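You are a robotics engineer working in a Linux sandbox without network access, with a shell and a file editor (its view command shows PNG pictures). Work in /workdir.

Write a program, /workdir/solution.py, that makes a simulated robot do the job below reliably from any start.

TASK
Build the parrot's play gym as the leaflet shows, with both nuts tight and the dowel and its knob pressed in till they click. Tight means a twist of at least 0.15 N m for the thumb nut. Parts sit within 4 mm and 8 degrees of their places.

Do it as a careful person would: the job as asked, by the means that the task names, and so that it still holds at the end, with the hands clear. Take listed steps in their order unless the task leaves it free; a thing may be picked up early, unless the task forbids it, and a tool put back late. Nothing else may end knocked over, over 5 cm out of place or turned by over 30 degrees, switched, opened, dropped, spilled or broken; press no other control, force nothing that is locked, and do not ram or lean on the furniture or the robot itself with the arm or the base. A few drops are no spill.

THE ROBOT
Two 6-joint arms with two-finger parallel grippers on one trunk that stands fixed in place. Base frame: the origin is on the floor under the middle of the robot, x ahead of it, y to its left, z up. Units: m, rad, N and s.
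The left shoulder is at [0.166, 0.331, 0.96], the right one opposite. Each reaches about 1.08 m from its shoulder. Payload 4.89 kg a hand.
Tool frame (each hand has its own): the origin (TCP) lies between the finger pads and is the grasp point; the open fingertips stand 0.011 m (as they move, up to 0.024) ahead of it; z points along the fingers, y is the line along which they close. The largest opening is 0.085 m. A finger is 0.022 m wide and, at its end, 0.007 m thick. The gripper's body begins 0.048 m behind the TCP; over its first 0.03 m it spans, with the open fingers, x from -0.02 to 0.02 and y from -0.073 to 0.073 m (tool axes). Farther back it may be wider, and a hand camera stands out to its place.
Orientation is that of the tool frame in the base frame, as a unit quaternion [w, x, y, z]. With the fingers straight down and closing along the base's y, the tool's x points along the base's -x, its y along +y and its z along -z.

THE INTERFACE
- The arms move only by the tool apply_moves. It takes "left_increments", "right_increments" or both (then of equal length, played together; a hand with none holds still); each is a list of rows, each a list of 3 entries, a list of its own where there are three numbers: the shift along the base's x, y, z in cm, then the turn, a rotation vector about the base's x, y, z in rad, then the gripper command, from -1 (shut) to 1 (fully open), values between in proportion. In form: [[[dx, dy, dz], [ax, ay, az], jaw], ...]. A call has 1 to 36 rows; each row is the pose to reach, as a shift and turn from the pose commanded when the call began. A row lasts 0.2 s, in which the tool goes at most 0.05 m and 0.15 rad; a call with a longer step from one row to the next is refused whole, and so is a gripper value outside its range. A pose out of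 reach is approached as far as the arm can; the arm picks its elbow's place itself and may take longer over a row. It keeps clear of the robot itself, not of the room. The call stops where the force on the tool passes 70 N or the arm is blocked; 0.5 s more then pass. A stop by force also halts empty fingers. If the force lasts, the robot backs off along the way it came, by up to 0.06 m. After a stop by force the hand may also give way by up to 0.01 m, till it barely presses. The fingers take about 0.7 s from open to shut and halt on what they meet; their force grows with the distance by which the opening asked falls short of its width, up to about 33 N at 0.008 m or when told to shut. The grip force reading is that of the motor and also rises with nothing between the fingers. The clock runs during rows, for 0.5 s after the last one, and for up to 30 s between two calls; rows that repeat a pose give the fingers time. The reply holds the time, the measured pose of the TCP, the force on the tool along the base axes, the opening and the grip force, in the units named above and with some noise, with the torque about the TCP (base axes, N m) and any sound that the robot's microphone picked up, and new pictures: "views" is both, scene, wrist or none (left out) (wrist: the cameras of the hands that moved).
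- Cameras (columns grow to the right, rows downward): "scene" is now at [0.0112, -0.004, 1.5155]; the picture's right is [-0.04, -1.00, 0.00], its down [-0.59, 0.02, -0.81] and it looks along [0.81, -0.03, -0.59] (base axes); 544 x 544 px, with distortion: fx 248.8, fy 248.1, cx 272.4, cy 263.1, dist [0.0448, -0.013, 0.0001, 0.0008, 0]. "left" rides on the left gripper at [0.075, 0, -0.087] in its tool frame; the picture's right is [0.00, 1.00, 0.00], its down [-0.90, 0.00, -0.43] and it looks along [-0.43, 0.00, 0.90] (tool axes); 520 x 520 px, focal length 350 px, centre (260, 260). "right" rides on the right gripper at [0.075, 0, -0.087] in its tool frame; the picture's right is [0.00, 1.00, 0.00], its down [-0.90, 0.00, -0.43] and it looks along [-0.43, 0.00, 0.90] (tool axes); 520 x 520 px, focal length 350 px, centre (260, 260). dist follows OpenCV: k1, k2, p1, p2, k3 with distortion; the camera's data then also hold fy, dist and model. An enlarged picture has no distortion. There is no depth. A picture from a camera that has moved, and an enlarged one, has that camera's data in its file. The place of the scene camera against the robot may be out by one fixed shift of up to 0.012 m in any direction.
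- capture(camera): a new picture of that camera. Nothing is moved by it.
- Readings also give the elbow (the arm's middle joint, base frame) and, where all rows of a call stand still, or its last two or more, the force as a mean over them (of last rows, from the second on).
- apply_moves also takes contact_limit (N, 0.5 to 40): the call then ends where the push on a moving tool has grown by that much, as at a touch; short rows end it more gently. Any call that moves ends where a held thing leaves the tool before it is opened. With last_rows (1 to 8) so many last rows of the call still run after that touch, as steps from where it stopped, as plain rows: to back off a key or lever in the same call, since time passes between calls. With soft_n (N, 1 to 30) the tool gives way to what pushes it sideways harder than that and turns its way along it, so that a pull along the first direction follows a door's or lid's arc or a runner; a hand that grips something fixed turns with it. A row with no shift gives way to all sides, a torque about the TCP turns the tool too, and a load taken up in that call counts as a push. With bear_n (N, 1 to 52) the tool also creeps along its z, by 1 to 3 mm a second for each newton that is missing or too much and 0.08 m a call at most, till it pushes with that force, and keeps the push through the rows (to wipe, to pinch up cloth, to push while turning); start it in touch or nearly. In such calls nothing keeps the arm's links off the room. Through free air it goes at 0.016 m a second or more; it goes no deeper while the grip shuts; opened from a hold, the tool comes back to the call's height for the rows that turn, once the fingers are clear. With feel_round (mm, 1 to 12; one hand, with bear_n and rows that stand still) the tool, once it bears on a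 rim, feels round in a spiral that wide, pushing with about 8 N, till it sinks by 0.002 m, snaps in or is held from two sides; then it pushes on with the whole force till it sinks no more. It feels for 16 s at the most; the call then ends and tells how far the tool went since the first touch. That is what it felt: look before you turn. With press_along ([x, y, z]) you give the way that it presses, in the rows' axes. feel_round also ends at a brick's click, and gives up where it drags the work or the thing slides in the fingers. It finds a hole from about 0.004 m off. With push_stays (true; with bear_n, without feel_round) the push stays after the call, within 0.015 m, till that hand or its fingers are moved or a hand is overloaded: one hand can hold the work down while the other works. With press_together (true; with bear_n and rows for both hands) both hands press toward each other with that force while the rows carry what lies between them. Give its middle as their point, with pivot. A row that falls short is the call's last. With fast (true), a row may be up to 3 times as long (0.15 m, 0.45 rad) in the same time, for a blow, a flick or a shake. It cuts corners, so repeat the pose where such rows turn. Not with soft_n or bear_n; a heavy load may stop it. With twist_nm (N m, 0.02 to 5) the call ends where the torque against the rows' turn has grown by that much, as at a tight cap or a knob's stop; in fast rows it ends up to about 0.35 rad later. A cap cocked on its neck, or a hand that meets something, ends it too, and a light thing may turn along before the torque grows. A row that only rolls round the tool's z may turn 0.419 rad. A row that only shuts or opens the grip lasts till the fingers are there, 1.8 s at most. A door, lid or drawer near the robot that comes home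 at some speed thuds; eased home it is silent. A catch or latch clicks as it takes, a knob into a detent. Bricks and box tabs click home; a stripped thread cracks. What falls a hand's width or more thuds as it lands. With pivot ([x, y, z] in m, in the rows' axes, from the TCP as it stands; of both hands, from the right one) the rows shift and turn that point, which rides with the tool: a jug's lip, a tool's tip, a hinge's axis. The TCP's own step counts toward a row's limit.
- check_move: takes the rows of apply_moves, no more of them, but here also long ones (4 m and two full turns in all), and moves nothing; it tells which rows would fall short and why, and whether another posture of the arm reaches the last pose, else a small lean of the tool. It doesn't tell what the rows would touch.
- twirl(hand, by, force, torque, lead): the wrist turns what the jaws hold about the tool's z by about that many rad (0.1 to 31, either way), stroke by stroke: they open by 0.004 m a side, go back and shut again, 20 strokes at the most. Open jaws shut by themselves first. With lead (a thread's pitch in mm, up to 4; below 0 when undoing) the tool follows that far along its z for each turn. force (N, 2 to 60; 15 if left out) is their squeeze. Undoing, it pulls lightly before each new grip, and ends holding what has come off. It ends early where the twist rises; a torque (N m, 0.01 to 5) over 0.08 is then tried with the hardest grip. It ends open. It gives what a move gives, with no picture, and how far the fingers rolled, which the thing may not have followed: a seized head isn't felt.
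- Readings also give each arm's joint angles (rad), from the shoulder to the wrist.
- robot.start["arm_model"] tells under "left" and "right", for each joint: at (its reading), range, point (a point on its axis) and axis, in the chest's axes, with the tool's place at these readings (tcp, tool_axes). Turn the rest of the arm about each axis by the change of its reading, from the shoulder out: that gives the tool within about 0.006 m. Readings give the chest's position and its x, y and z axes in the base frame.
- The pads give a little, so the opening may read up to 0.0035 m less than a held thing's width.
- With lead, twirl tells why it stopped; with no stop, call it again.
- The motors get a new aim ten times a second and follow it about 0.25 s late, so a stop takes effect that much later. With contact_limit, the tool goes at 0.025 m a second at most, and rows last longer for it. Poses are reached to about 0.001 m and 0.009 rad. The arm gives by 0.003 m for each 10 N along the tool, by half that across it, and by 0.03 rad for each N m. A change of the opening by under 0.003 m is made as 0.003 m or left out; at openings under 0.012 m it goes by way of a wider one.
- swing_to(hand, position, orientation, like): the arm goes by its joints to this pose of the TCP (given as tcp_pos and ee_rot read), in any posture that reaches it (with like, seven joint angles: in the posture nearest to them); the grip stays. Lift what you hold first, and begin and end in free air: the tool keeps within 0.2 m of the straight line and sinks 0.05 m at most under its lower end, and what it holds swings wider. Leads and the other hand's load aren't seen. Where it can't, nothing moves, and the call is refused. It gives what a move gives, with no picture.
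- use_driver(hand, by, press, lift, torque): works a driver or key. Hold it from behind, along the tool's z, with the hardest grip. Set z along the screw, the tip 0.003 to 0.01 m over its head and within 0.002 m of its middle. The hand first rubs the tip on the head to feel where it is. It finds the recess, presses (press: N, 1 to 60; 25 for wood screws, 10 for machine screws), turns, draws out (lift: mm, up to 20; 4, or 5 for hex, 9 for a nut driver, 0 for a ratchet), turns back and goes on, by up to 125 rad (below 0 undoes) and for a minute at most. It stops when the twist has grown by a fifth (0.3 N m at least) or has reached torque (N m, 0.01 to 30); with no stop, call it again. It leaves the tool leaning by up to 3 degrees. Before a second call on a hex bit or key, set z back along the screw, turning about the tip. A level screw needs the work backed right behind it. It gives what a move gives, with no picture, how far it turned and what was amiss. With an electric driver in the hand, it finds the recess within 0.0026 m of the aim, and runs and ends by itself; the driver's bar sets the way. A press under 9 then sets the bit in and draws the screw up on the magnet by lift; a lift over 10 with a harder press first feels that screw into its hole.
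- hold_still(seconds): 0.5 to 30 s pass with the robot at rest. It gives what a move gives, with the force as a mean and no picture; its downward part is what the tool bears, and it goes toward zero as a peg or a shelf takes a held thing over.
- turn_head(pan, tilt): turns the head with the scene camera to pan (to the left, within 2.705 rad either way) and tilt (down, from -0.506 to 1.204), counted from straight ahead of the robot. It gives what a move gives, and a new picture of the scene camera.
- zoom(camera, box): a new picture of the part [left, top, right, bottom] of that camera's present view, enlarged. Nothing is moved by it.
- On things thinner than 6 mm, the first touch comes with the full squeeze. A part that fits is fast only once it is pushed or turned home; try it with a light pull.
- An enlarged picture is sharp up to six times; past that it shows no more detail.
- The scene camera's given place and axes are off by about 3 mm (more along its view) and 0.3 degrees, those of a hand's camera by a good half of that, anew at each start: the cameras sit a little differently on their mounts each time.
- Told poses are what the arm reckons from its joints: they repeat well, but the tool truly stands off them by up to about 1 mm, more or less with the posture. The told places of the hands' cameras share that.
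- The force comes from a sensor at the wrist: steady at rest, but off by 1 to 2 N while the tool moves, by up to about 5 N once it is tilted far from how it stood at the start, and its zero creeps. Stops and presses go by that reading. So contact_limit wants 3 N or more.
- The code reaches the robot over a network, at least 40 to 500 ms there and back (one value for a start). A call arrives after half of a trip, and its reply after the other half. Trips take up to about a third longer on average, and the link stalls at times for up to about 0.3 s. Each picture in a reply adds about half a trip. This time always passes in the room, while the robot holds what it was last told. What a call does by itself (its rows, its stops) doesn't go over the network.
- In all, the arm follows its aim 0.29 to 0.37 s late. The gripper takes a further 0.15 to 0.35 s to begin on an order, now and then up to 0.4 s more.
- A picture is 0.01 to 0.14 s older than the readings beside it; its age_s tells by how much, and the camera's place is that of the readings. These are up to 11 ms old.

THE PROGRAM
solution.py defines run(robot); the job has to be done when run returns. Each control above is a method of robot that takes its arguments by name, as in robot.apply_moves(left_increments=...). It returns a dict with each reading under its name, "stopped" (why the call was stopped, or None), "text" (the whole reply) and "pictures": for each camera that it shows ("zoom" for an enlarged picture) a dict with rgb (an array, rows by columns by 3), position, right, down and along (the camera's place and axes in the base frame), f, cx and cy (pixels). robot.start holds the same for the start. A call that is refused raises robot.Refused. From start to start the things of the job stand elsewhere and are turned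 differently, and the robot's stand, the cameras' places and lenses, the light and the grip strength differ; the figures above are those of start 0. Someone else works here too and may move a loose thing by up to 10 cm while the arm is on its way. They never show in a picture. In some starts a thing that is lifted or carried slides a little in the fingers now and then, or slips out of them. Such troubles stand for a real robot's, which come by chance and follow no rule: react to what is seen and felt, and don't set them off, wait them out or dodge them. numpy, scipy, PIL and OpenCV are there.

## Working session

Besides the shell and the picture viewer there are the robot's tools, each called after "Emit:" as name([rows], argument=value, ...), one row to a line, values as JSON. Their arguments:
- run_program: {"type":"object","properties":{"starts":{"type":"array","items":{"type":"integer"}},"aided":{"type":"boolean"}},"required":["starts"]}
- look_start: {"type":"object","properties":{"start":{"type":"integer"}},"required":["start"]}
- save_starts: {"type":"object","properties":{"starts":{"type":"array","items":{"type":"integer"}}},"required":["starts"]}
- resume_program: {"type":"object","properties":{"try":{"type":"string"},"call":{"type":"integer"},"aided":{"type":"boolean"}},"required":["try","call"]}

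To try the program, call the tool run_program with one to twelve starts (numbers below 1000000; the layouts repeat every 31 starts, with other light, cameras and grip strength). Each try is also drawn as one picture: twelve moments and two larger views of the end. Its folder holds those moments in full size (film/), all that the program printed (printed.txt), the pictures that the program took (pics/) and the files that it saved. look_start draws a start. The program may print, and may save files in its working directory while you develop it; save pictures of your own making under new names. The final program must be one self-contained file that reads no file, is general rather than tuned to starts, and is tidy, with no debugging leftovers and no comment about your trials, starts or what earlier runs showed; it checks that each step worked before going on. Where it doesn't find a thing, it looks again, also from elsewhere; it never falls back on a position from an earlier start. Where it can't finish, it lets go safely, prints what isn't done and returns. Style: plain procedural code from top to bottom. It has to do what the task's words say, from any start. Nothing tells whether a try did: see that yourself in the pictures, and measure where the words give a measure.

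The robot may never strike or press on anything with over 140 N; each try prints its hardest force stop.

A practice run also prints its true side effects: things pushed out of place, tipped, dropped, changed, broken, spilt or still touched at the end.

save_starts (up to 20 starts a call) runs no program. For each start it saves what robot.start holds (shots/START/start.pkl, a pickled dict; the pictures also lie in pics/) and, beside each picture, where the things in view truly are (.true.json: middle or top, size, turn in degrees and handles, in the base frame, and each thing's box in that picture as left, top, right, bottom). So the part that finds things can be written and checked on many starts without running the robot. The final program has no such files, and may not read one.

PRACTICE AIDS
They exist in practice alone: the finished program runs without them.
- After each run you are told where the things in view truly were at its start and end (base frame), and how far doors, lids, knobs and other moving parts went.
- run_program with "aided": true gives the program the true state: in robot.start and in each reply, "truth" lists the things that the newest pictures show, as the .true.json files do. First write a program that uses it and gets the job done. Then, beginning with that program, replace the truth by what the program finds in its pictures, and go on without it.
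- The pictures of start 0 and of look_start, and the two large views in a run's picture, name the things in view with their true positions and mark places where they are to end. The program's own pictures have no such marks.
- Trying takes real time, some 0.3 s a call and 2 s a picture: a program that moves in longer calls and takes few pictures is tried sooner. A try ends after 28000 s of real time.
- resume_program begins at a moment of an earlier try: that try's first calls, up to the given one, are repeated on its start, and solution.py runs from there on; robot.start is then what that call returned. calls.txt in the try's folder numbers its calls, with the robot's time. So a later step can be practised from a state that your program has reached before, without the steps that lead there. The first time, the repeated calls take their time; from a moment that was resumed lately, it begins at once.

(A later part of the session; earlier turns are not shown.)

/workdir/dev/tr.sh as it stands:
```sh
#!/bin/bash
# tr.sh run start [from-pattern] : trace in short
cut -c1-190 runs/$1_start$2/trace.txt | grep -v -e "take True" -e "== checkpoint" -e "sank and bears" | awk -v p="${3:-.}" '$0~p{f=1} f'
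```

```bash
cd /workdir; dev/tr.sh 022 9 "plan perch" | cut -c1-165 | head -95
```

```text
[126 310s] plan perch left c5.3 t0 a0 undr s0.593 -> t0 a0 undr s0.749 STAGE(890.4 56.0 764.7 y96.7 l0.0) grip [-0. 60. 28.] (0s)
[128 316s]  sight perch True d(1.4 0.5 0.0 | 0.0 0.0 -0.1) ERR(-0.6 0.8 -0.3 t0)
[134 328s]  in hand 0.89 0.69 d(0.8 1.3 -0.0 | -0.0 -0.0 -0.1) ERR(0.1 0.9 -0.3 t0)
[136 331s]  in hand 0.93 0.90 d(0.0 -0.1 0.0 | 0.0 -0.0 -0.0) ERR(-0.5 0.8 0.1 t0)
[137 334s]  lower short 0.2 dF [0.1 0.2 1.8] stopped
[139 337s] plan perch left c3.4 t37 a62 undr s0.753 -> t37 a-28 undr s0.771  grip [-7. 65. 20.] (0s)
[141 340s]  sight perch True d(-0.0 -0.5 0.0 | 0.0 0.0 -0.1) ERR(0.4 0.5 -0.3 t0)
[147 353s]  in hand 0.89 0.82 d(1.2 0.1 0.7 | 0.0 -0.0 -0.1) ERR(-0.6 0.1 0.1 t1)
[149 356s]  in hand 0.92 0.86 d(-0.0 0.3 -0.0 | -0.0 -0.0 -0.0) ERR(-0.4 0.2 -0.6 t1)
[151 358s]  in hand 0.93 0.87 d(0.0 -0.0 0.0 | -0.0 -0.0 0.0) ERR(-0.4 0.2 -0.6 t0)
[153 360s]  in hand 0.94 0.87 d(0.0 0.0 -0.0 | -0.0 0.0 0.0) ERR(-0.4 0.2 -0.6 t0)
[153 360s] MISHAP in line_up the perch cannot be lined up
[157 366s]  stock
[159 372s]  in hand 0.93 0.88 d(0.0 -0.0 0.0 | -0.0 -0.0 0.0) ERR(-0.8 0.2 -0.7 t0)
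[161 375s]  in hand 0.93 0.87 d(0.0 0.0 -0.0 | 0.0 0.0 0.0) ERR(-0.6 0.3 -0.7 t0)
[163 377s]  in hand 0.94 0.88 d(0.0 -0.0 -0.0 | 0.0 0.0 0.0) ERR(-0.2 0.3 0.1 t0)
[165 379s]  in hand 0.94 0.88 d(0.0 0.0 -0.0 | 0.0 0.0 0.0) ERR(-0.2 0.3 -0.9 t0)
[165 379s] MISHAP in line_up the perch cannot be lined up
[169 385s]  stock
[169 385s] plan SHIFT perch left c1.3 t37 a62 undr s0.753 -> t37 a62 undr s0.753 STAGE(890.5 56.4 764.7 y96.6 l0.0) grip [-7. 65. 19.] (0s)
[171 391s]  in hand 0.90 0.85 d(0.2 0.0 -0.0 | -0.0 -0.0 -0.0) ERR(-0.3 0.4 -0.5 t0)
[173 394s]  in hand 0.91 0.84 d(-0.0 0.0 0.0 | -0.0 -0.0 0.0) ERR(-0.3 0.4 0.1 t0)
[174 398s]  lower short 0.7 dF [0.3 0.5 1. ] stopped
[176 401s] plan perch left c3.4 t37 a62 undr s0.753 -> t37 a-28 undr s0.771  grip [-7. 65. 20.] (0s)
[178 403s]  sight perch True d(0.5 -0.5 0.0 | 0.0 0.0 0.3) ERR(0.0 -0.1 -0.3 t0)
[184 416s]  in hand 0.86 0.79 d(1.0 0.1 0.6 | 0.1 0.0 -0.2) ERR(-0.8 0.7 -0.3 t0)
[186 419s]  in hand 0.91 0.85 d(0.0 0.1 -0.0 | -0.0 -0.0 -0.1) ERR(-0.7 0.8 -0.1 t0)
[187 424s]  lower short 0.6 dF [0.7 0.1 1.2] stopped
[190 428s]  inspect perch True 0.90 (rival 0.25) d(-0.5 -0.5 -0.6 | -0.1 0.2 -0.1) ERR(0.9 1.5 -0.3 t0)
[194 433s]  stock
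[194 433s] plan left nut left c4.8 t30 a-14 undr s0.410 -> t30 a-8 undr s0.770  grip [-8.  2. 29.] (0s)
[196 439s]  sight left nut True d(2.2 0.6 0.0 | 0.0 0.0 0.0) true?
[202 451s]  in hand 0.78 0.39 d(1.1 1.0 -0.0 | 0.0 0.0 -0.0) true?
[204 454s]  in hand 0.81 0.75 d(-0.0 -0.1 -0.0 | -0.0 0.0 -0.0) true?
[205 457s]  lower short 6.1 dF [-0.4 -1.1  1.2] stopped
[324 738s]   twist drop 0.24
[324 738s]  tight True after 119 calls F[-0.4  0.1 -1.4] T[-0.02 -0.19  0.01] o36.7 short 0.0
[327 741s]  inspect left nut True 0.91 (rival 0.38) d(0.1 0.2 0.3 | 0.1 0.1 -0.0) true?
[331 746s]  stock
[331 746s] plan right nut right c7.2 t50 a20 undr s0.514 -> t50 a37 undr s0.782  grip [-11.  -7.  29.] (0s)
[333 752s]  sight right nut True d(2.7 1.5 0.0 | 0.0 0.0 0.0) true?
[339 764s]  in hand 0.75 0.83 d(-0.0 0.0 -0.5 | -0.0 -0.0 0.0) true?
[339 764s]  base True d(0.1 1.2 0.0 | 0.0 0.0 -0.0) ERR(-0.4 1.4 0.2 t0)
[341 767s]  in hand 0.86 0.45 d(0.9 0.6 -0.0 | 0.0 -0.0 -0.0) true?
[343 769s]  in hand 0.88 0.46 d(0.1 0.0 -0.0 | 0.0 -0.0 -0.0) true?
[344 772s]  lower short 7.4 dF [ 0.2 -0.2  1.5] stopped
[345 774s]  bear 10 {} d(-0.9 -0.3 -0.7 | 0.3 -0.7 0.1) F[-1.5 -0.1  9.3] T[ 0.2  -0.34  0.01] o26.5 short 6.9
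[349 779s] MISHAP in insert the right nut does not go in
[353 784s]  stock
[355 791s]  in hand 0.66 0.36 d(-0.2 -0.0 -0.0 | 0.0 -0.0 -0.0) true?
[357 793s]  in hand 0.72 0.44 d(-0.6 -0.5 0.0 | 0.0 -0.0 0.0) true?
[358 797s]  lower short 5.2 dF [0.5 0.  1.1] stopped
[365 812s]   twist drop -0.01
[370 822s]   twist drop -0.01
[375 832s]   twist drop 0.02
[388 861s]   twist drop 0.05
[393 871s]   twist drop 0.02
[402 890s]   twist drop 0.00
[407 901s]   twist drop 0.08
[416 920s]   twist drop 0.07
[421 931s]   twist drop 0.04
[426 942s]   twist drop -0.05
[435 963s]   twist drop 0.03
[448 992s]   twist drop 0.05
[453 1001s]   twist drop 0.00
[462 1021s]   twist drop -0.01
[467 1031s]   twist drop 0.01
[476 1050s]   twist drop 0.00
[485 1069s]   twist drop -0.01
[490 1079s]   twist drop -0.01
[495 1089s]   twist drop 0.00
[500 1099s]   twist drop 0.00
[505 1109s]   twist drop 0.04
[514 1130s]   twist drop -0.05
[523 1150s]   twist drop -0.02
[532 1170s]   twist drop 0.01
[537 1181s]   twist drop 0.01
[542 1191s]   twist drop -0.01
[547 1201s]   twist drop -0.01
[556 1222s]   twist drop -0.01
[565 1242s]   twist drop 0.04
[570 1252s]   twist drop 0.02
[587 1289s]   twist drop 0.19
[592 1297s]   twist drop 0.28
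[592 1297s]  tight True after 234 calls F[-0.6 -0.6 -2.2] T[ 0.19 -0.21  0.13] o36.4 short 0.0
[595 1300s]  inspect right nut True 0.84 (rival 0.34) d(0.4 -0.5 1.2 | 0.1 -0.1 -0.0) true?
[599 1306s]  stock
[599 1306s] plan left ladder side left c1.0 t10 a-2 undr s0.705 -> t10 a7 undr s0.768  grip [ 7. -0. 82.] (2s)
[601 1313s]  sight left ladder side True d(-0.5 0.6 0.0 | 0.0 0.0 -0.2) ERR(0.6 0.7 -0.3 t0)
[607 1326s]  in hand 0.84 0.53 d(-0.1 1.1 0.0 | -0.0 0.0 0.0) ERR(-0.4 0.3 -0.3 t0)
[607 1326s]  base True d(0.1 -0.8 0.0 | 0.0 0.0 0.0) ERR(0.3 0.6 0.2 t0)
[609 1329s]  in hand 0.88 0.76 d(0.3 0.1 -0.0 | -0.0 0.0 0.0) ERR(-0.2 1.0 0.0 t0)
[610 1334s]  lower short -0.7 dF [-1.8  0.4  1.3] stopped
[613 1337s]  inspect left ladder side True 0.95 (rival 0.72) d(-0.4 0.0 -1.2 | -0.0 0.3 -0.2) ERR(0.4 0.7 0.7 t0)
[617 1342s]  stock
```

View /workdir/runs/022_start9/film.png

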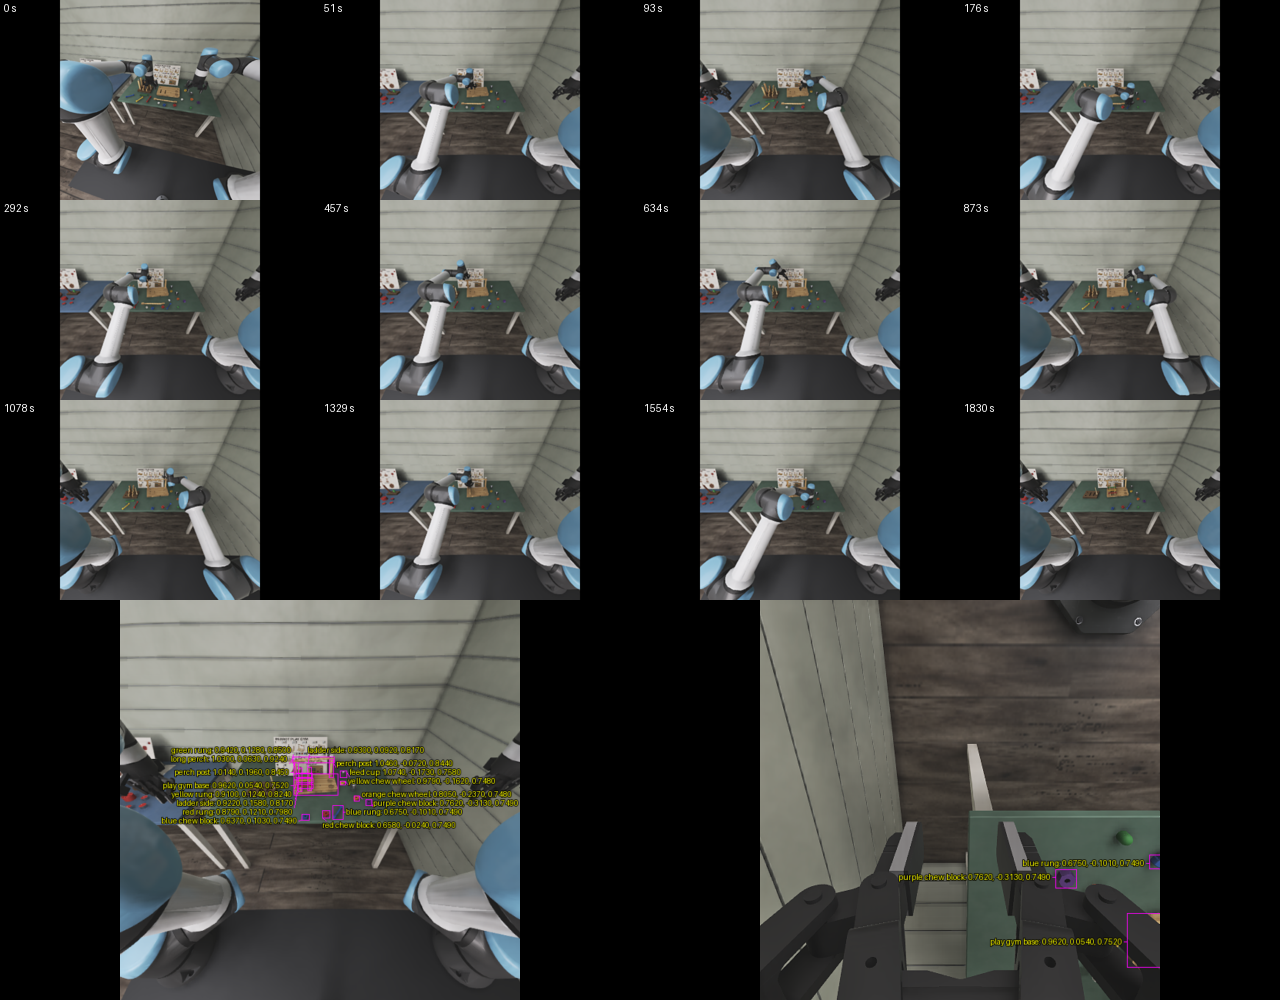

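```bash
cd /workdir; ls; wc -l src/*.py; cat dev/tr.sh; ls runs | tail -20; cat dev/cfg.json
```

```text
dev
pics
runs
shots
solution.py
src
start0
    43 src/00_head.py
   174 src/10_geometry.py
    92 src/20_parts.py
    69 src/25_kit.py
   183 src/30_vision.py
   276 src/40_motion.py
   192 src/50_finding.py
   196 src/60_survey.py
   247 src/70_planning.py
   283 src/75_looking.py
   116 src/80_handling.py
   189 src/85_fitting.py
   146 src/90_job.py
  2206 total
#!/bin/bash
# tr.sh run start [from-pattern] : trace in short
cut -c1-190 runs/$1_start$2/trace.txt | grep -v -e "take True" -e "== checkpoint" -e "sank and bears" | awk -v p="${3:-.}" '$0~p{f=1} f'
017_start2
017_start3
017_start4
017_start5
017_start7
018_start1
018_start2
018_start3
018_start4
018_start6
018_start8
019_start4
019_start9
020_start15
020_start4
020_start9
021_start6
022_start15
022_start4
022_start9
{}
```

```bash
cd /workdir; cat src/00_head.py src/10_geometry.py src/25_kit.py src/70_planning.py
```

```text
"""Builds the parrot's play gym as its leaflet shows.

Every part has a shape model that is fitted to the edges in the pictures: to find it, to see how it
sits in the fingers, and to check it once it is built in. Grips and routes are chosen by reach and
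by clearance from everything that has been seen.
"""
import functools
import itertools

import cv2
import numpy as np
from scipy.spatial import ConvexHull
from scipy.spatial.transform import Rotation

MM = 0.001
FULL_OPENING = 0.085
FINGER_GAP = 0.009                   # how much wider than a part the fingers open for it
LEAST_ROOM, AMPLE_ROOM = 0.0012, 0.007
HOVER = 0.008                        # how far a part hovers over its first touch while it is lined up
LIFT_OFF = 0.02
SLIDE = 0.02                         # how far a part may have slid down in the fingers unnoticed
AWKWARD = 6.0                        # the cost of a grip from which laying the part down first may pay
NUT_TWIST = 0.25                     # N m, well over the 0.15 that counts as tight
HANDS = ("left", "right")
CAMERAS = HANDS + ("scene",)
BOARDS = ("base", "rack")
MAX_STRETCH = 0.806                  # shoulder to wrist; the arm is straight at 0.817
LINK_RADIUS = 0.055
TABLE_GUESS = 0.74                   # the table's height until the hands' cameras have measured it
FOUND = 0.45                         # the likeness from which a thing counts as seen
SURE = 0.65                          # the likeness from which one picture is enough
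X, Y, Z = np.eye(3)
MOVES = np.eye(6)                    # shifts along x, y, z, then turns about them
FLAT_MOVES = MOVES[[0, 1, 5]]

JOB = {}                             # the robot, its newest readings and its calibration
THINGS = {}                          # what is known of each thing, by name


class Mishap(Exception):
    """A step went wrong in a way that looking and trying again may mend."""


# ---------------------------------------------------------------- poses and solids

def in_mm(length):
    return int(round(float(length) / MM))


def unit(v):
    v = np.asarray(v, float)
    return v / np.maximum(np.linalg.norm(v, axis=-1, keepdims=True), 1e-12)


def pose(xyz=(0, 0, 0), turn=(0, 0, 0)):
    """A 4x4 pose from a place and a rotation vector."""
    T = np.eye(4)
    T[:3, :3] = Rotation.from_rotvec(turn).as_matrix()
    T[:3, 3] = xyz
    return T


def frame(x, y, z, origin):
    return np.vstack([np.c_[x, y, z, origin], [0, 0, 0, 1]])


def spin(axis, degrees):
    return pose(turn=np.radians(degrees) * np.asarray(axis, float))


def inverse(T):
    out = np.eye(4)
    out[:3, :3] = T[:3, :3].T
    out[:3, 3] = -T[:3, :3].T @ T[:3, 3]
    return out


def apply(T, points):
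    return np.asarray(points, float) @ T[:3, :3].T + T[:3, 3]


def shifted(T, shift):
    return pose(shift) @ T


def turned(T, turn, about):
    """The pose T turned by a rotation vector about a point."""
    return pose(about, turn) @ pose(-np.asarray(about)) @ T


def turn_between(A, B):
    return Rotation.from_matrix(B[:3, :3] @ A[:3, :3].T).as_rotvec()


def heading(T):
    return np.degrees(np.arctan2(T[1, 0], T[0, 0]))


def lean(T):
    return np.degrees(np.arccos(np.clip(T[2, 2], -1, 1)))


def farthest(shape, A, B):
    """How far at most the shape's corners lie apart between two poses."""
    return np.linalg.norm(apply(A, shape["cloud"]) - apply(B, shape["cloud"]), axis=1).max()


def box(x, y, z):
    return np.array(list(itertools.product(x, y, z)), float)


def lathe(profile, sides=32):
    """Corners of a round solid about z, from (radius, height) pairs."""
    a = np.arange(sides) * 2 * np.pi / sides
    return np.vstack([np.c_[r * np.cos(a), r * np.sin(a), np.full(sides, z)] for r, z in profile])


def rod_y(radius, y):
    return lathe([(radius, y[0]), (radius, y[1])])[:, [0, 2, 1]]


def slab(outline, span, order):
    """Corners of a flat outline drawn out over a span; order maps (a, b, span) to x, y, z."""
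    return np.array([(a, b, c) for a, b in outline for c in span], float)[:, order]


def rounded(x, y, z, radius):
    """A box whose edges are rounded, as its core and the radius."""
    return box(*[(lo + radius, hi - radius) for lo, hi in (x, y, z)]), radius


def along(a, b, spacing):
    count = max(1, int(round(np.linalg.norm(b - a) / spacing)))
    return a + (b - a) * ((np.arange(count) + 0.5) / count)[:, None]


def mouth(outline, z, chamfer, up=1):
    """Edge samples of a hole's mouth with this outline (anticlockwise, mm) in a face at height z."""
    rows, top = [], np.array([0, 0, up], float)
    ring = np.c_[outline, np.full(len(outline), z)]
    for a, b in zip(ring, np.roll(ring, -1, 0)):
        inward = np.cross([0, 0, 1], unit(b - a))
        slope = unit(top + inward)
        for p in along(a, b, 2.5):
            rows.append([*(p - chamfer * top), *unit(b - a), *slope, *slope, 0, 0, -1])
            rows.append([*(p - chamfer * inward), *unit(b - a), *top, *slope, 1, 0, -1])
    return rows


def circle(x, y, radius, sides=24):
    return lathe([(radius / np.cos(np.pi / sides), 0)], sides)[:, :2] + [x, y]


def oblong(x, y, dx, dy):
    return np.array([(x - dx, y - dy), (x + dx, y - dy), (x + dx, y + dy), (x - dx, y + dy)])


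def depth_outside(shape, points):
    """For each point and each convex piece: how far the point lies outside (below 0: inside)."""
    return np.maximum.reduceat(points @ shape["planes"][:, :3].T + shape["planes"][:, 3],
                               shape["starts"], axis=1)


def make_shape(pieces, marks=(), spacing=2.5, mesh=5.0):
    """A shape made of convex pieces (corners in mm): its planes, edge samples and skin points."""
    planes, starts, rows, skin, corners = [], [], list(marks), [], []
    for index, piece in enumerate(pieces):
        points, radius = piece if isinstance(piece, tuple) else (piece, 0.0)
        hull = ConvexHull(points)
        faces = hull.equations
        starts.append(sum(map(len, planes)))
        planes.append(np.unique(faces.round(5), axis=0) - [0, 0, 0, radius])
        corners.append(points + radius * np.sign(points - points.mean(0)))
        for f, triangle in enumerate(hull.simplices):
            a, b, c = corners[-1][triangle]
            steps = int(max(np.linalg.norm([b - a, c - a, c - b], axis=1)) / mesh) + 1
            i, j = np.triu_indices(steps + 1)
            skin.append(a + np.outer(i, b - a) / steps + np.outer(j - i, c - a) / steps)
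            for k, g in enumerate(hull.neighbors[f]):
                bend = faces[f, :3] @ faces[g, :3]
                if g > f and bend < 0.99999:
                    a, b = points[np.delete(triangle, k)]
                    rows += [[*p, *unit(b - a), *faces[f, :3], *faces[g, :3], bend > 0.6, radius, index]
                             for p in along(a, b, spacing)]
    rows, skin = np.array(rows, float), np.vstack(skin)
    skin = skin[np.unique(np.round(skin / (0.6 * mesh)), axis=0, return_index=True)[1]]
    shape = dict(planes=np.vstack(planes) * [1, 1, 1, MM], starts=np.array(starts),
                 corners=[c * MM for c in corners])
    owner = rows[:, 14].astype(int)
    buried = depth_outside(shape, (rows[:, :3] + rows[:, 13:14] * (rows[:, 6:9] + rows[:, 9:12])) * MM) < 0.2 * MM
    buried[np.arange(len(rows)), owner] = False
    rows = rows[~buried.any(1) | (owner < 0)]
    cloud = np.vstack(shape["corners"])
    middle, skin = (cloud.min(0) + cloud.max(0)) / 2, np.vstack([skin * MM, cloud])
    shape.update(points=rows[:, :3] * MM, tangent=rows[:, 3:6], face_a=rows[:, 6:9], face_b=rows[:, 9:12],
                 smooth=rows[:, 12] > 0, radius=rows[:, 13] * MM, owner=rows[:, 14].astype(int),
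                 skin=skin, cores=np.array([c.mean(0) for c in shape["corners"]])[depth_outside(shape, skin).argmin(1)],
                 cloud=cloud, middle=middle, low=cloud.min(0), high=cloud.max(0),
                 size=np.linalg.norm(cloud - middle, axis=1).max())
    return shape


def hidden(shape, points, eye, owner=None, grow=0.0):
    """Which points the shape hides from the eye (all in the shape's own frame)."""
    normals = shape["planes"][:, :3]
    height = points @ normals.T + shape["planes"][:, 3] - grow
    rate = (eye - points) @ normals.T
    rate[np.abs(rate) < 1e-12] = 1e-12
    cross = -height / rate
    enter = np.maximum.reduceat(np.where(rate < 0, cross, 0.0), shape["starts"], axis=1)
    leave = np.minimum.reduceat(np.where(rate > 0, cross, 1.0), shape["starts"], axis=1)
    blocked = np.maximum(enter, 0) < np.minimum(leave, 1)
    if owner is not None:
        blocked[(owner[:, None] == np.arange(blocked.shape[1])) | (owner[:, None] == -1) & (leave < 0.03)] = False
    return blocked.any(1)


def kind(turns, pinches=(), lying=(), area=600, tinted=0.7, flip=None):
    """What a kind of part has besides its shape.

    turns: how many turns about z leave it the same; flip: the height (mm) about which it can be turned over as well;
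    pinches: (point, closing axis, width, extra cost); lying: the ways it can rest other than upright, each with the
    turn that repeats it; area: what it covers from above (mm2); tinted: the share of it that shows its colour."""
    return dict(turns=np.array([spin(Z, 360 * k / turns) for k in range(turns)]), pinches=pinches,
                flips=[np.eye(4)] + ([] if flip is None else [pose(2 * flip * MM * Z) @ spin(X, 180)]),
                rests=[(np.eye(4), 0 if turns == ROUND else 360 / turns), *lying], area=area, tinted=tinted)


def bar_pinches(places, rolls, z, width):
    return [((0, y, z), np.array([np.cos(roll), 0, s * np.sin(roll)]), width, abs(y) / 80 + roll)
            for y in places for roll in np.radians(rolls) for s in ((1, -1) if roll else (1,))]


def pinches_at(heights, closing, width):
    """Pinches across a small part: the first is the best, the others are for when it has fallen awkwardly."""
    return [((0, 0, z), closing, width, 1.5 * (z != heights[0])) for z in heights]


ROUND = 24
ON_SIDE, ON_EDGE, UPSIDE_DOWN = (spin(Y, 90), 360), (spin(Y, 90), 180), (spin(X, 180), 0)
KINDS = {
    "base": kind(1, area=64000),
    "rack": kind(1, area=30000),
    "post": kind(4, [((0, 0, z), Y, 22, z / 300) for z in (60, 80, 100, 120, 138)], [ON_SIDE], 3000),
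    "perch": kind(2, bar_pinches((0, -60, 60), (0, 7, 13, 22, 32, 73), 9, 18), [ON_EDGE], 5500, flip=9),
    "nut": kind(ROUND, pinches_at((10, 5, 15), Y, 28), [UPSIDE_DOWN, ON_SIDE], tinted=0.4),
    "side": kind(1, [((x, 0, z), s * Y, 12, abs(x) / 100) for s in (1, -1)
                     for x, z in ((48, 95), (16, 70), (0, 45), (-16, 43), (32, 80))]
                 + [((48, y, 107), s * X, 32, 3) for s in (1, -1) for y in (3, -3)],
                 [(spin(X, 90), 360), (spin(X, -90), 360)], 1500),
    "rung": kind(2, bar_pinches((0,), (0, 7, 13, 22), 0, 14), area=1800),
    "dowel": kind(ROUND, [((0, 0, z), Y, 10, z / 25) for z in (15, 22, 35, 55, 80, 105)], [(spin(Y, 93), 360)], 900),
    "block": kind(4, pinches_at((9, 15), Y, 31.8) + [((0, 0, 9), unit(X + Y), 43.6, 4)], [ON_EDGE], 1000, flip=9),
    "hexagon": kind(6, pinches_at((9, 15), X, 34.3) + [((0, 0, 9), Y, 39.6, 3)], [ON_EDGE], 1000, flip=9),
    "wheel": kind(ROUND, pinches_at((9, 15), Y, 38), [ON_EDGE], 1000, flip=8),
    "knob": kind(ROUND, pinches_at((9, 16), Y, 24), [ON_SIDE], 450),
    "cup": kind(ROUND, [((0, 0, 35), Y, 49.8, 0), ((0, 0, 6), Y, 43.8, 2)], [UPSIDE_DOWN, (spin(Y, 85), 360)], 1900, 0.25),
}
STOPS = {"nut": 5.5, "dowel": 8, "knob": 1.5}    # how far over its seat a part stops before it is turned or pressed


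def leaflet_steps():
    """The parts in the leaflet's order.

    Each has a name, kind, colour, seat over the base's top (mm), the parts that it goes onto,
    and how far (mm) it slides from the first touch to its seat."""
    posts, sides = ("left post", "right post"), ("left ladder side", "right ladder side")
    slot_x, slot_y = np.mean(LADDER_SLOTS, 0)
    stack = (("blue", "block", 6.5), ("orange", "wheel", 24.5), ("purple", "hexagon", 40.5), ("yellow", "wheel", 58.5),
             ("red", "block", 74.5), ("green", "knob", 105))
    return [
        *[(name, "post", "wood", (*hole, 0), (), 16) for name, hole in zip(posts[::-1], POST_HOLES[::-1])],
        ("perch", "perch", "wood", (POST_HOLES[0][0], 0, 150), posts, 26),
        *[(f"{side} nut", "nut", "white", (*hole, 168), (post,), 8) for side, hole, post in zip(HANDS, POST_HOLES, posts)],
        *[(name, "side", "wood", (*slot, 0), (), 12) for name, slot in zip(sides, LADDER_SLOTS)],
        *[(f"{colour} rung", "rung", colour, (slot_x + x, slot_y, z + 7), sides, 20)
          for colour, (x, z) in zip(("red", "yellow", "green", "blue"), NOTCHES)],
        ("dowel", "dowel", "wood", (*DOWEL_HOLE, 0), (), 15),
        *[(f"{colour} {piece}", piece, colour, (*DOWEL_HOLE, z), ("dowel",), 119 - z) for colour, piece, z in stack],
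        *[(f"{row} cup", "cup", "steel", (*hole, -9), (), 9) for row, hole in zip(("back", "front"), CUP_HOLES)],
    ]


ORDER = [step[0] for step in leaflet_steps()]


# ---------------------------------------------------------------- choosing grips

@functools.lru_cache(maxsize=None)
def grips(kind_name):
    """The ways to hold a kind of part: tool poses in the part's frame, their widths and their costs."""
    shape, found = shapes()[kind_name], []
    aside = 2 if kind_name == "nut" else 7           # a nut's knurled rim creeps off the edge of a pad
    offsets = np.array(list(itertools.product((0, -aside, aside), [0], (3.5, 5, 7, 11, 17))))
    pad = box(np.arange(-10, 11, 2.5), (1, -1), -np.arange(1, 37, 2.5))
    for point, closing, width, extra in KINDS[kind_name]["pinches"]:
        down = unit(closing * closing[2] - Z)
        for angle in range(-180, 180, 10):
            start = frame(np.cross(closing, down), closing, down, np.array(point) * MM) @ spin(Y, angle)
            touch, bite = [depth_outside(shape, apply(start, (offsets[:, None] + pad * [1, y, 1]).reshape(-1, 3) * MM))
                           .min(1).reshape(len(offsets), -1) < 0 for y in (width / 2 - 0.4, width / 2 + 0.9)]
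            for offset, touched in zip(offsets[~bite.any(1)], touch[~bite.any(1)]):
                if touched.sum() >= 4:
                    spread = np.sqrt(pad[touched][:, [0, 2]].var(0).sum())
                    found.append((start @ pose(offset * MM - Z * reach_of_tips(width * MM)), width * MM,
                                  extra + 4 / (spread + 0.5) + 0.03 * abs(offset[0]) + 1.5 / offset[2]))
    return [np.array(column) for column in zip(*found)]


def grips_of(name):
    """The ways to hold a part; while it is held, only the one."""
    thing = THINGS[name]
    if thing["hand"] is None:
        return grips(thing["kind"])
    return inverse(thing["in_hand"])[None], np.array([thing["width"]]), np.zeros(1)


def pose_costs(hand, at, lift):
    """How awkward tool poses are, from which the tool must also rise by lift; inf where out of reach."""
    stance = posture(hand, at)
    stretch = np.maximum(stance["stretch"], posture(hand, shifted(at, Z * lift))["stretch"])
    tilt = np.degrees(np.arccos(np.clip(-at[..., 2, 2], -1, 1)))
    cost = ((tilt / 50) ** 2 + np.maximum(0, stretch - 0.775) / 0.04 + 0.15 * np.abs(stance["roll"])
            + 0.8 * np.maximum(0, at[..., 2, 0]))
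    return np.where((stretch < MAX_STRETCH - 0.002) & (tilt < 76), cost, np.inf)


def foreseen(name, meanwhile=True):
    """What will stand about when this part's turn comes; with meanwhile, also what stands about until then."""
    earlier = [part for part in ORDER[:ORDER.index(name)] if not THINGS[part]["done"]]
    return (solids([name] + ([] if meanwhile else earlier))
            + [(THINGS[part]["shape"], seat_pose(part), 0.0) for part in earlier])


def site(name, T, lift, others, skew=0):
    """A pose among other solids at which the part is to be taken or left, with a first cost of each grip and turn.

    With a skew (degrees) the fingers come down that far askew, and turn the part as they close."""
    thing, (held, widths, _) = THINGS[name], grips_of(name)
    gripped, gap = turned(T, Z * np.radians(skew), apply(T, thing["shape"]["middle"])), FINGER_GAP + 0.6 * MM * abs(skew)
    flips = KINDS[thing["kind"]]["flips"][:None if lean(T) > 45 or thing["hand"] else 1]
    at = np.vstack([gripped @ KINDS[thing["kind"]]["turns"] @ flip for flip in flips])[None] @ held[:, None]
    lowest = (at[..., 2, 3] + reach_of_tips(widths)[:, None] * at[..., 2, 2] - 0.011 * np.abs(at[..., 2, 0])
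              - ((widths[:, None] + gap) / 2 + 0.007) * np.abs(at[..., 2, 1]))
    floor = apply(T, thing["shape"]["cloud"])[:, 2].min()
    if thing["kind"] in ("perch", "rung"):
        floor = level_under(at[..., :3, 3] + 0.02 * at[..., :3, 2])
    over_floor = (lowest - floor) / MM
    usable = (over_floor > 1.5) & (at[..., 2, 2] < -0.2)
    costs = {hand: np.full(usable.shape, np.inf) for hand in HANDS}
    for hand in [thing["hand"]] if thing["hand"] else HANDS:
        costs[hand][usable] = pose_costs(hand, at[usable], lift) + 0.5 * np.maximum(0, 2.5 - over_floor[usable])
    return dict(name=name, T=T, gripped=gripped, gap=gap, lift=lift, others=others, at=at, costs=costs, hovers={})


def way_out(hand, at, opening, part, others, spare=AMPLE_ROOM):
    """A clear way for the open hand from the part: the pose where it ends and its clearance."""
    best = (None, 0.0)
    for way in (-at[:3, 2], unit(Z - at[:3, 2]), Z):
        least = spare
        for distance in np.arange(0.012, 0.2, 0.012):
            U = shifted(at, way * distance)
            least = hand_room(hand, U, opening, others, least) if in_reach(hand, U) else 0.0
            if least <= best[1] or min(room(shape, U, part, 2 * MM) for shape in hand_shapes(in_mm(opening))) < 2 * MM:
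                break
            if distance > 0.03 and all(hand_room(hand, U, o, part + others, 0.01) >= 0.01 for o in (0.0, opening)):
                best = U, least
                break
        if best[1] >= spare:
            break
    return best


def access(hand, place, at, width):
    """For the tool pose at which a part is held at a site: where the empty hand hovers, and the least clearance."""
    opening, others, shape = width + place["gap"], place["others"], THINGS[place["name"]]["shape"]
    part, gripped = [(shape, place["T"], 0.0)], [(shape, place["gripped"], 0.0)]
    if (room(hand_shapes(in_mm(width))[1], at, gripped, 2 * MM) < 2 * MM
            or min(room(piece, at, part, 2 * MM) for piece in hand_shapes(in_mm(opening))) < 2 * MM):
        return None, 0.0
    spare = hand_room(hand, at, opening, others, AMPLE_ROOM)
    for height in np.linspace(0, place["lift"], int(place["lift"] / 0.015) + 2):
        if spare > LEAST_ROOM:
            spare = hand_room(hand, shifted(at, Z * height), width, others, spare)
    return way_out(hand, at, opening, part, others, spare) if spare > LEAST_ROOM else (None, 0.0)


def check_site(place, hand, grip, turn):
    """Add to a first cost what the lack of room makes of it."""
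    hover, spare = access(hand, place, place["at"][grip, turn], grips_of(place["name"])[1][grip])
    place["hovers"][hand, grip, turn] = hover
    place["costs"][hand][grip, turn] += (AMPLE_ROOM - spare) / (3 * MM) if spare > LEAST_ROOM else np.inf


def totals(source, target):
    own = grips_of(source["name"])[2]
    return np.array([own + source["costs"][hand].min(1) + target["costs"][hand].min(1) for hand in HANDS])


def choose_grip(source, target, patience=8000):
    """The best hand and grip to bring the part from one site to the other, or None."""
    _, widths, own = grips_of(source["name"])
    total, best = totals(source, target), None
    for count in range(patience):
        side, grip = np.unravel_index(total.argmin(), total.shape)
        if total[side, grip] >= (best["cost"] - 0.01 * count if best else np.inf):
            break
        hand = HANDS[side]
        keys = [(hand, grip, place["costs"][hand][grip].argmin()) for place in (source, target)]
        unchecked = [(place, key) for place, key in zip((source, target), keys) if key not in place["hovers"]]
        if unchecked:
            check_site(unchecked[-1][0], *unchecked[-1][1])
            total[side, grip] = own[grip] + source["costs"][hand][grip].min() + target["costs"][hand][grip].min()
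        else:
            best = dict(hand=hand, cost=total[side, grip], width=widths[grip], source=source, target=target,
                        hover=source["hovers"][keys[0]], take=source["at"][keys[0][1:]],
                        leave=target["at"][keys[1][1:]])
    return best


def free_spots(name, others, count):
    """Roomy places on the table or on the bare base, where both hands can get at a part."""
    spots = box(np.arange(0.6, 0.95, 0.025), np.arange(-0.35, 0.36, 0.025), [0])
    spots[:, 2] = level_under(spots)
    spare = np.array([cv2.pointPolygonTest(JOB["table outline"], tuple(spot[:2]), True) - 0.03 for spot in spots])
    for shape, T, _ in others:
        rim = cv2.convexHull(apply(T, shape["cloud"])[:, :2].astype(np.float32))
        apart = np.array([-cv2.pointPolygonTest(rim, tuple(spot[:2]), True) for spot in spots])
        spare = np.minimum(spare, np.abs(apart) if shape is shapes()["base"] else apart)
    base = THINGS["base"]
    if THINGS[name]["shape"]["size"] < 0.05:
        holes = apply(base["T"], base["shape"]["points"][base["shape"]["owner"] < 0])
        spare = np.minimum(spare, np.linalg.norm(spots[:, None, :2] - holes[:, :2], axis=2).min(1) + 0.005)
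    spare[np.linalg.norm(apply(inverse(base["T"]), spots)[:, None, :2] / MM - CUP_HOLES, axis=2).min(1) < 25] = 0
    far = np.hypot(spots[:, 0] - 0.06, np.abs(spots[:, 1]) + 0.42)
    worth, chosen = np.where(spare > 0.022, np.minimum(spare, 0.045) - 0.12 * far, -np.inf), []
    while len(chosen) < count and worth.max() > -np.inf:
        chosen.append(spots[worth.argmax()])
        worth[np.linalg.norm(spots - chosen[-1], axis=1) < 0.06] = -np.inf
    return chosen


def rest_sites(name):
    """Sites at which the part can be laid down for a while."""
    thing, others = THINGS[name], foreseen(name)
    if name == "perch":
        for y in (-0.02, 0.01, -0.06):
            T = THINGS["base"]["T"] @ pose((-0.07, y, BASE_TOP * MM)) @ spin(Z, 90)
            if room(thing["shape"], shifted(T, Z * 0.006), others, 0.005) >= 0.005:
                yield site(name, T, LIFT_OFF, others)
    ways = resting(thing)[1:] if thing["kind"] in ("post", "dowel") else [
        way for way in resting(thing, thing["kind"] == "side") if lean(way[0]) < lean(thing["T"]) + 45]
    for spot, (rest, period) in itertools.product(free_spots(name, others, 6), ways):
        for yaw in np.arange(0, period or 1, 30):
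            T = pose(spot) @ spin(Z, yaw) @ rest
            feet = apply(T, thing["shape"]["cloud"])
            steady = (level_under(feet) == spot[2]).all() and all(on_table(p, 0.03) for p in feet[::1 + len(feet) // 40])
            if steady and room(thing["shape"], shifted(T, Z * 0.008), others, 0.007) >= 0.007:
                yield site(name, T, LIFT_OFF, others)


def seat_pose(name, height=0.0):
    """Where the part belongs, raised by a height, going by how the base and its mates truly stand."""
    thing, base = THINGS[name], THINGS["base"]["T"]
    T = base @ shifted(thing["seat"], Z * height)
    mates = [THINGS[mate] for mate in thing["mates"]]
    if not mates or not all(mate["done"] for mate in mates):
        return T
    anchors = [(thing["seat"][0, 3], mate["seat"][1, 3], thing["seat"][2, 3] + height) for mate in mates]
    found = np.array([apply(mate["T"] @ inverse(mate["seat"]), anchor) for mate, anchor in zip(mates, anchors)])
    yaw = np.degrees(np.arctan2(*(found[0] - found[-1])[1::-1])) - 90 if len(mates) > 1 else heading(T)
    return pose([*found.mean(0)[:2], T[2, 3]]) @ spin(Z, yaw)


def plan_detour(name, source, seat, best=None):
    """A plan that lays the part down where a better grip can be had, if that beats the best so far."""
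    bounds = [(totals(source, rest).min() + totals(rest, seat).min(), rest) for rest in rest_sites(name)]
    for bound, rest in sorted(bounds, key=lambda pair: pair[0])[:25]:
        if bound >= (best["cost"] - (not best["final"]) if best else np.inf):
            break
        first = choose_grip(source, rest, 800)
        second = first and choose_grip(rest, seat, 800)
        if second and (best is None or first["cost"] + second["cost"] < best["cost"]):
            best = dict(first, final=False, cost=first["cost"] + second["cost"])
    return best


def plan_shift(name, source=None):
    """A plan that lays the part down in the open and as near to upright as can be, to go on from there."""
    def bound(rest):
        return totals(source or rest, rest).min() + lean(rest["T"]) / 15

    plans = (choose_grip(source or rest, rest, 800) for rest in sorted(rest_sites(name), key=bound)[:25])
    return next((dict(plan, final=False) for plan in plans if plan), None)


def seat_site(name):
    """The part's seat as a site; a nut's grip has to leave the arm a good swing clockwise."""
    seat = site(name, seat_pose(name), THINGS[name]["entry"] + HOVER, foreseen(name, meanwhile=False))
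    for costs in seat["costs"].values() if THINGS[name]["kind"] == "nut" else ():
        ahead = np.cumprod([np.roll(costs < np.inf, k, axis=1) for k in range(8)], axis=0).sum(0)
        costs[:] = np.where(ahead > 3, costs + 0.25 * (8 - ahead), np.inf)
    return seat


def source_site(name, others):
    thing = THINGS[name]
    return site(name, thing["T"], thing["entry"] + HOVER if thing["on"] else LIFT_OFF, others)


def plan_move(name, others, straight=True):
    """How to fetch the part from among these solids to its seat, or else to a place from where that can be done."""
    source, seat = source_site(name, others), seat_site(name)
    best = choose_grip(source, seat) if straight else None
    best = best and dict(best, final=True)
    if best is None or best["cost"] > AWKWARD:
        best = plan_detour(name, source, seat, best)
    return best


def plan_askew(name):
    """A plan that brings a loose part into the open although the fingers can't get square to it."""
    thing, others = THINGS[name], solids([name])
    for skew in () if thing["on"] else (15, -15, 30, -30, 40, -40, 50, -50):
        source = site(name, thing["T"], LIFT_OFF, others, skew)
        free = all(room(thing["shape"], shifted(T, Z * 3 * MM), others, MM) >= MM
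                   for T in line(thing["T"], source["gripped"]))
        plan = free and choose_grip(source, source, 800) and plan_shift(name, source)
        if plan:
            return plan
    return None
```

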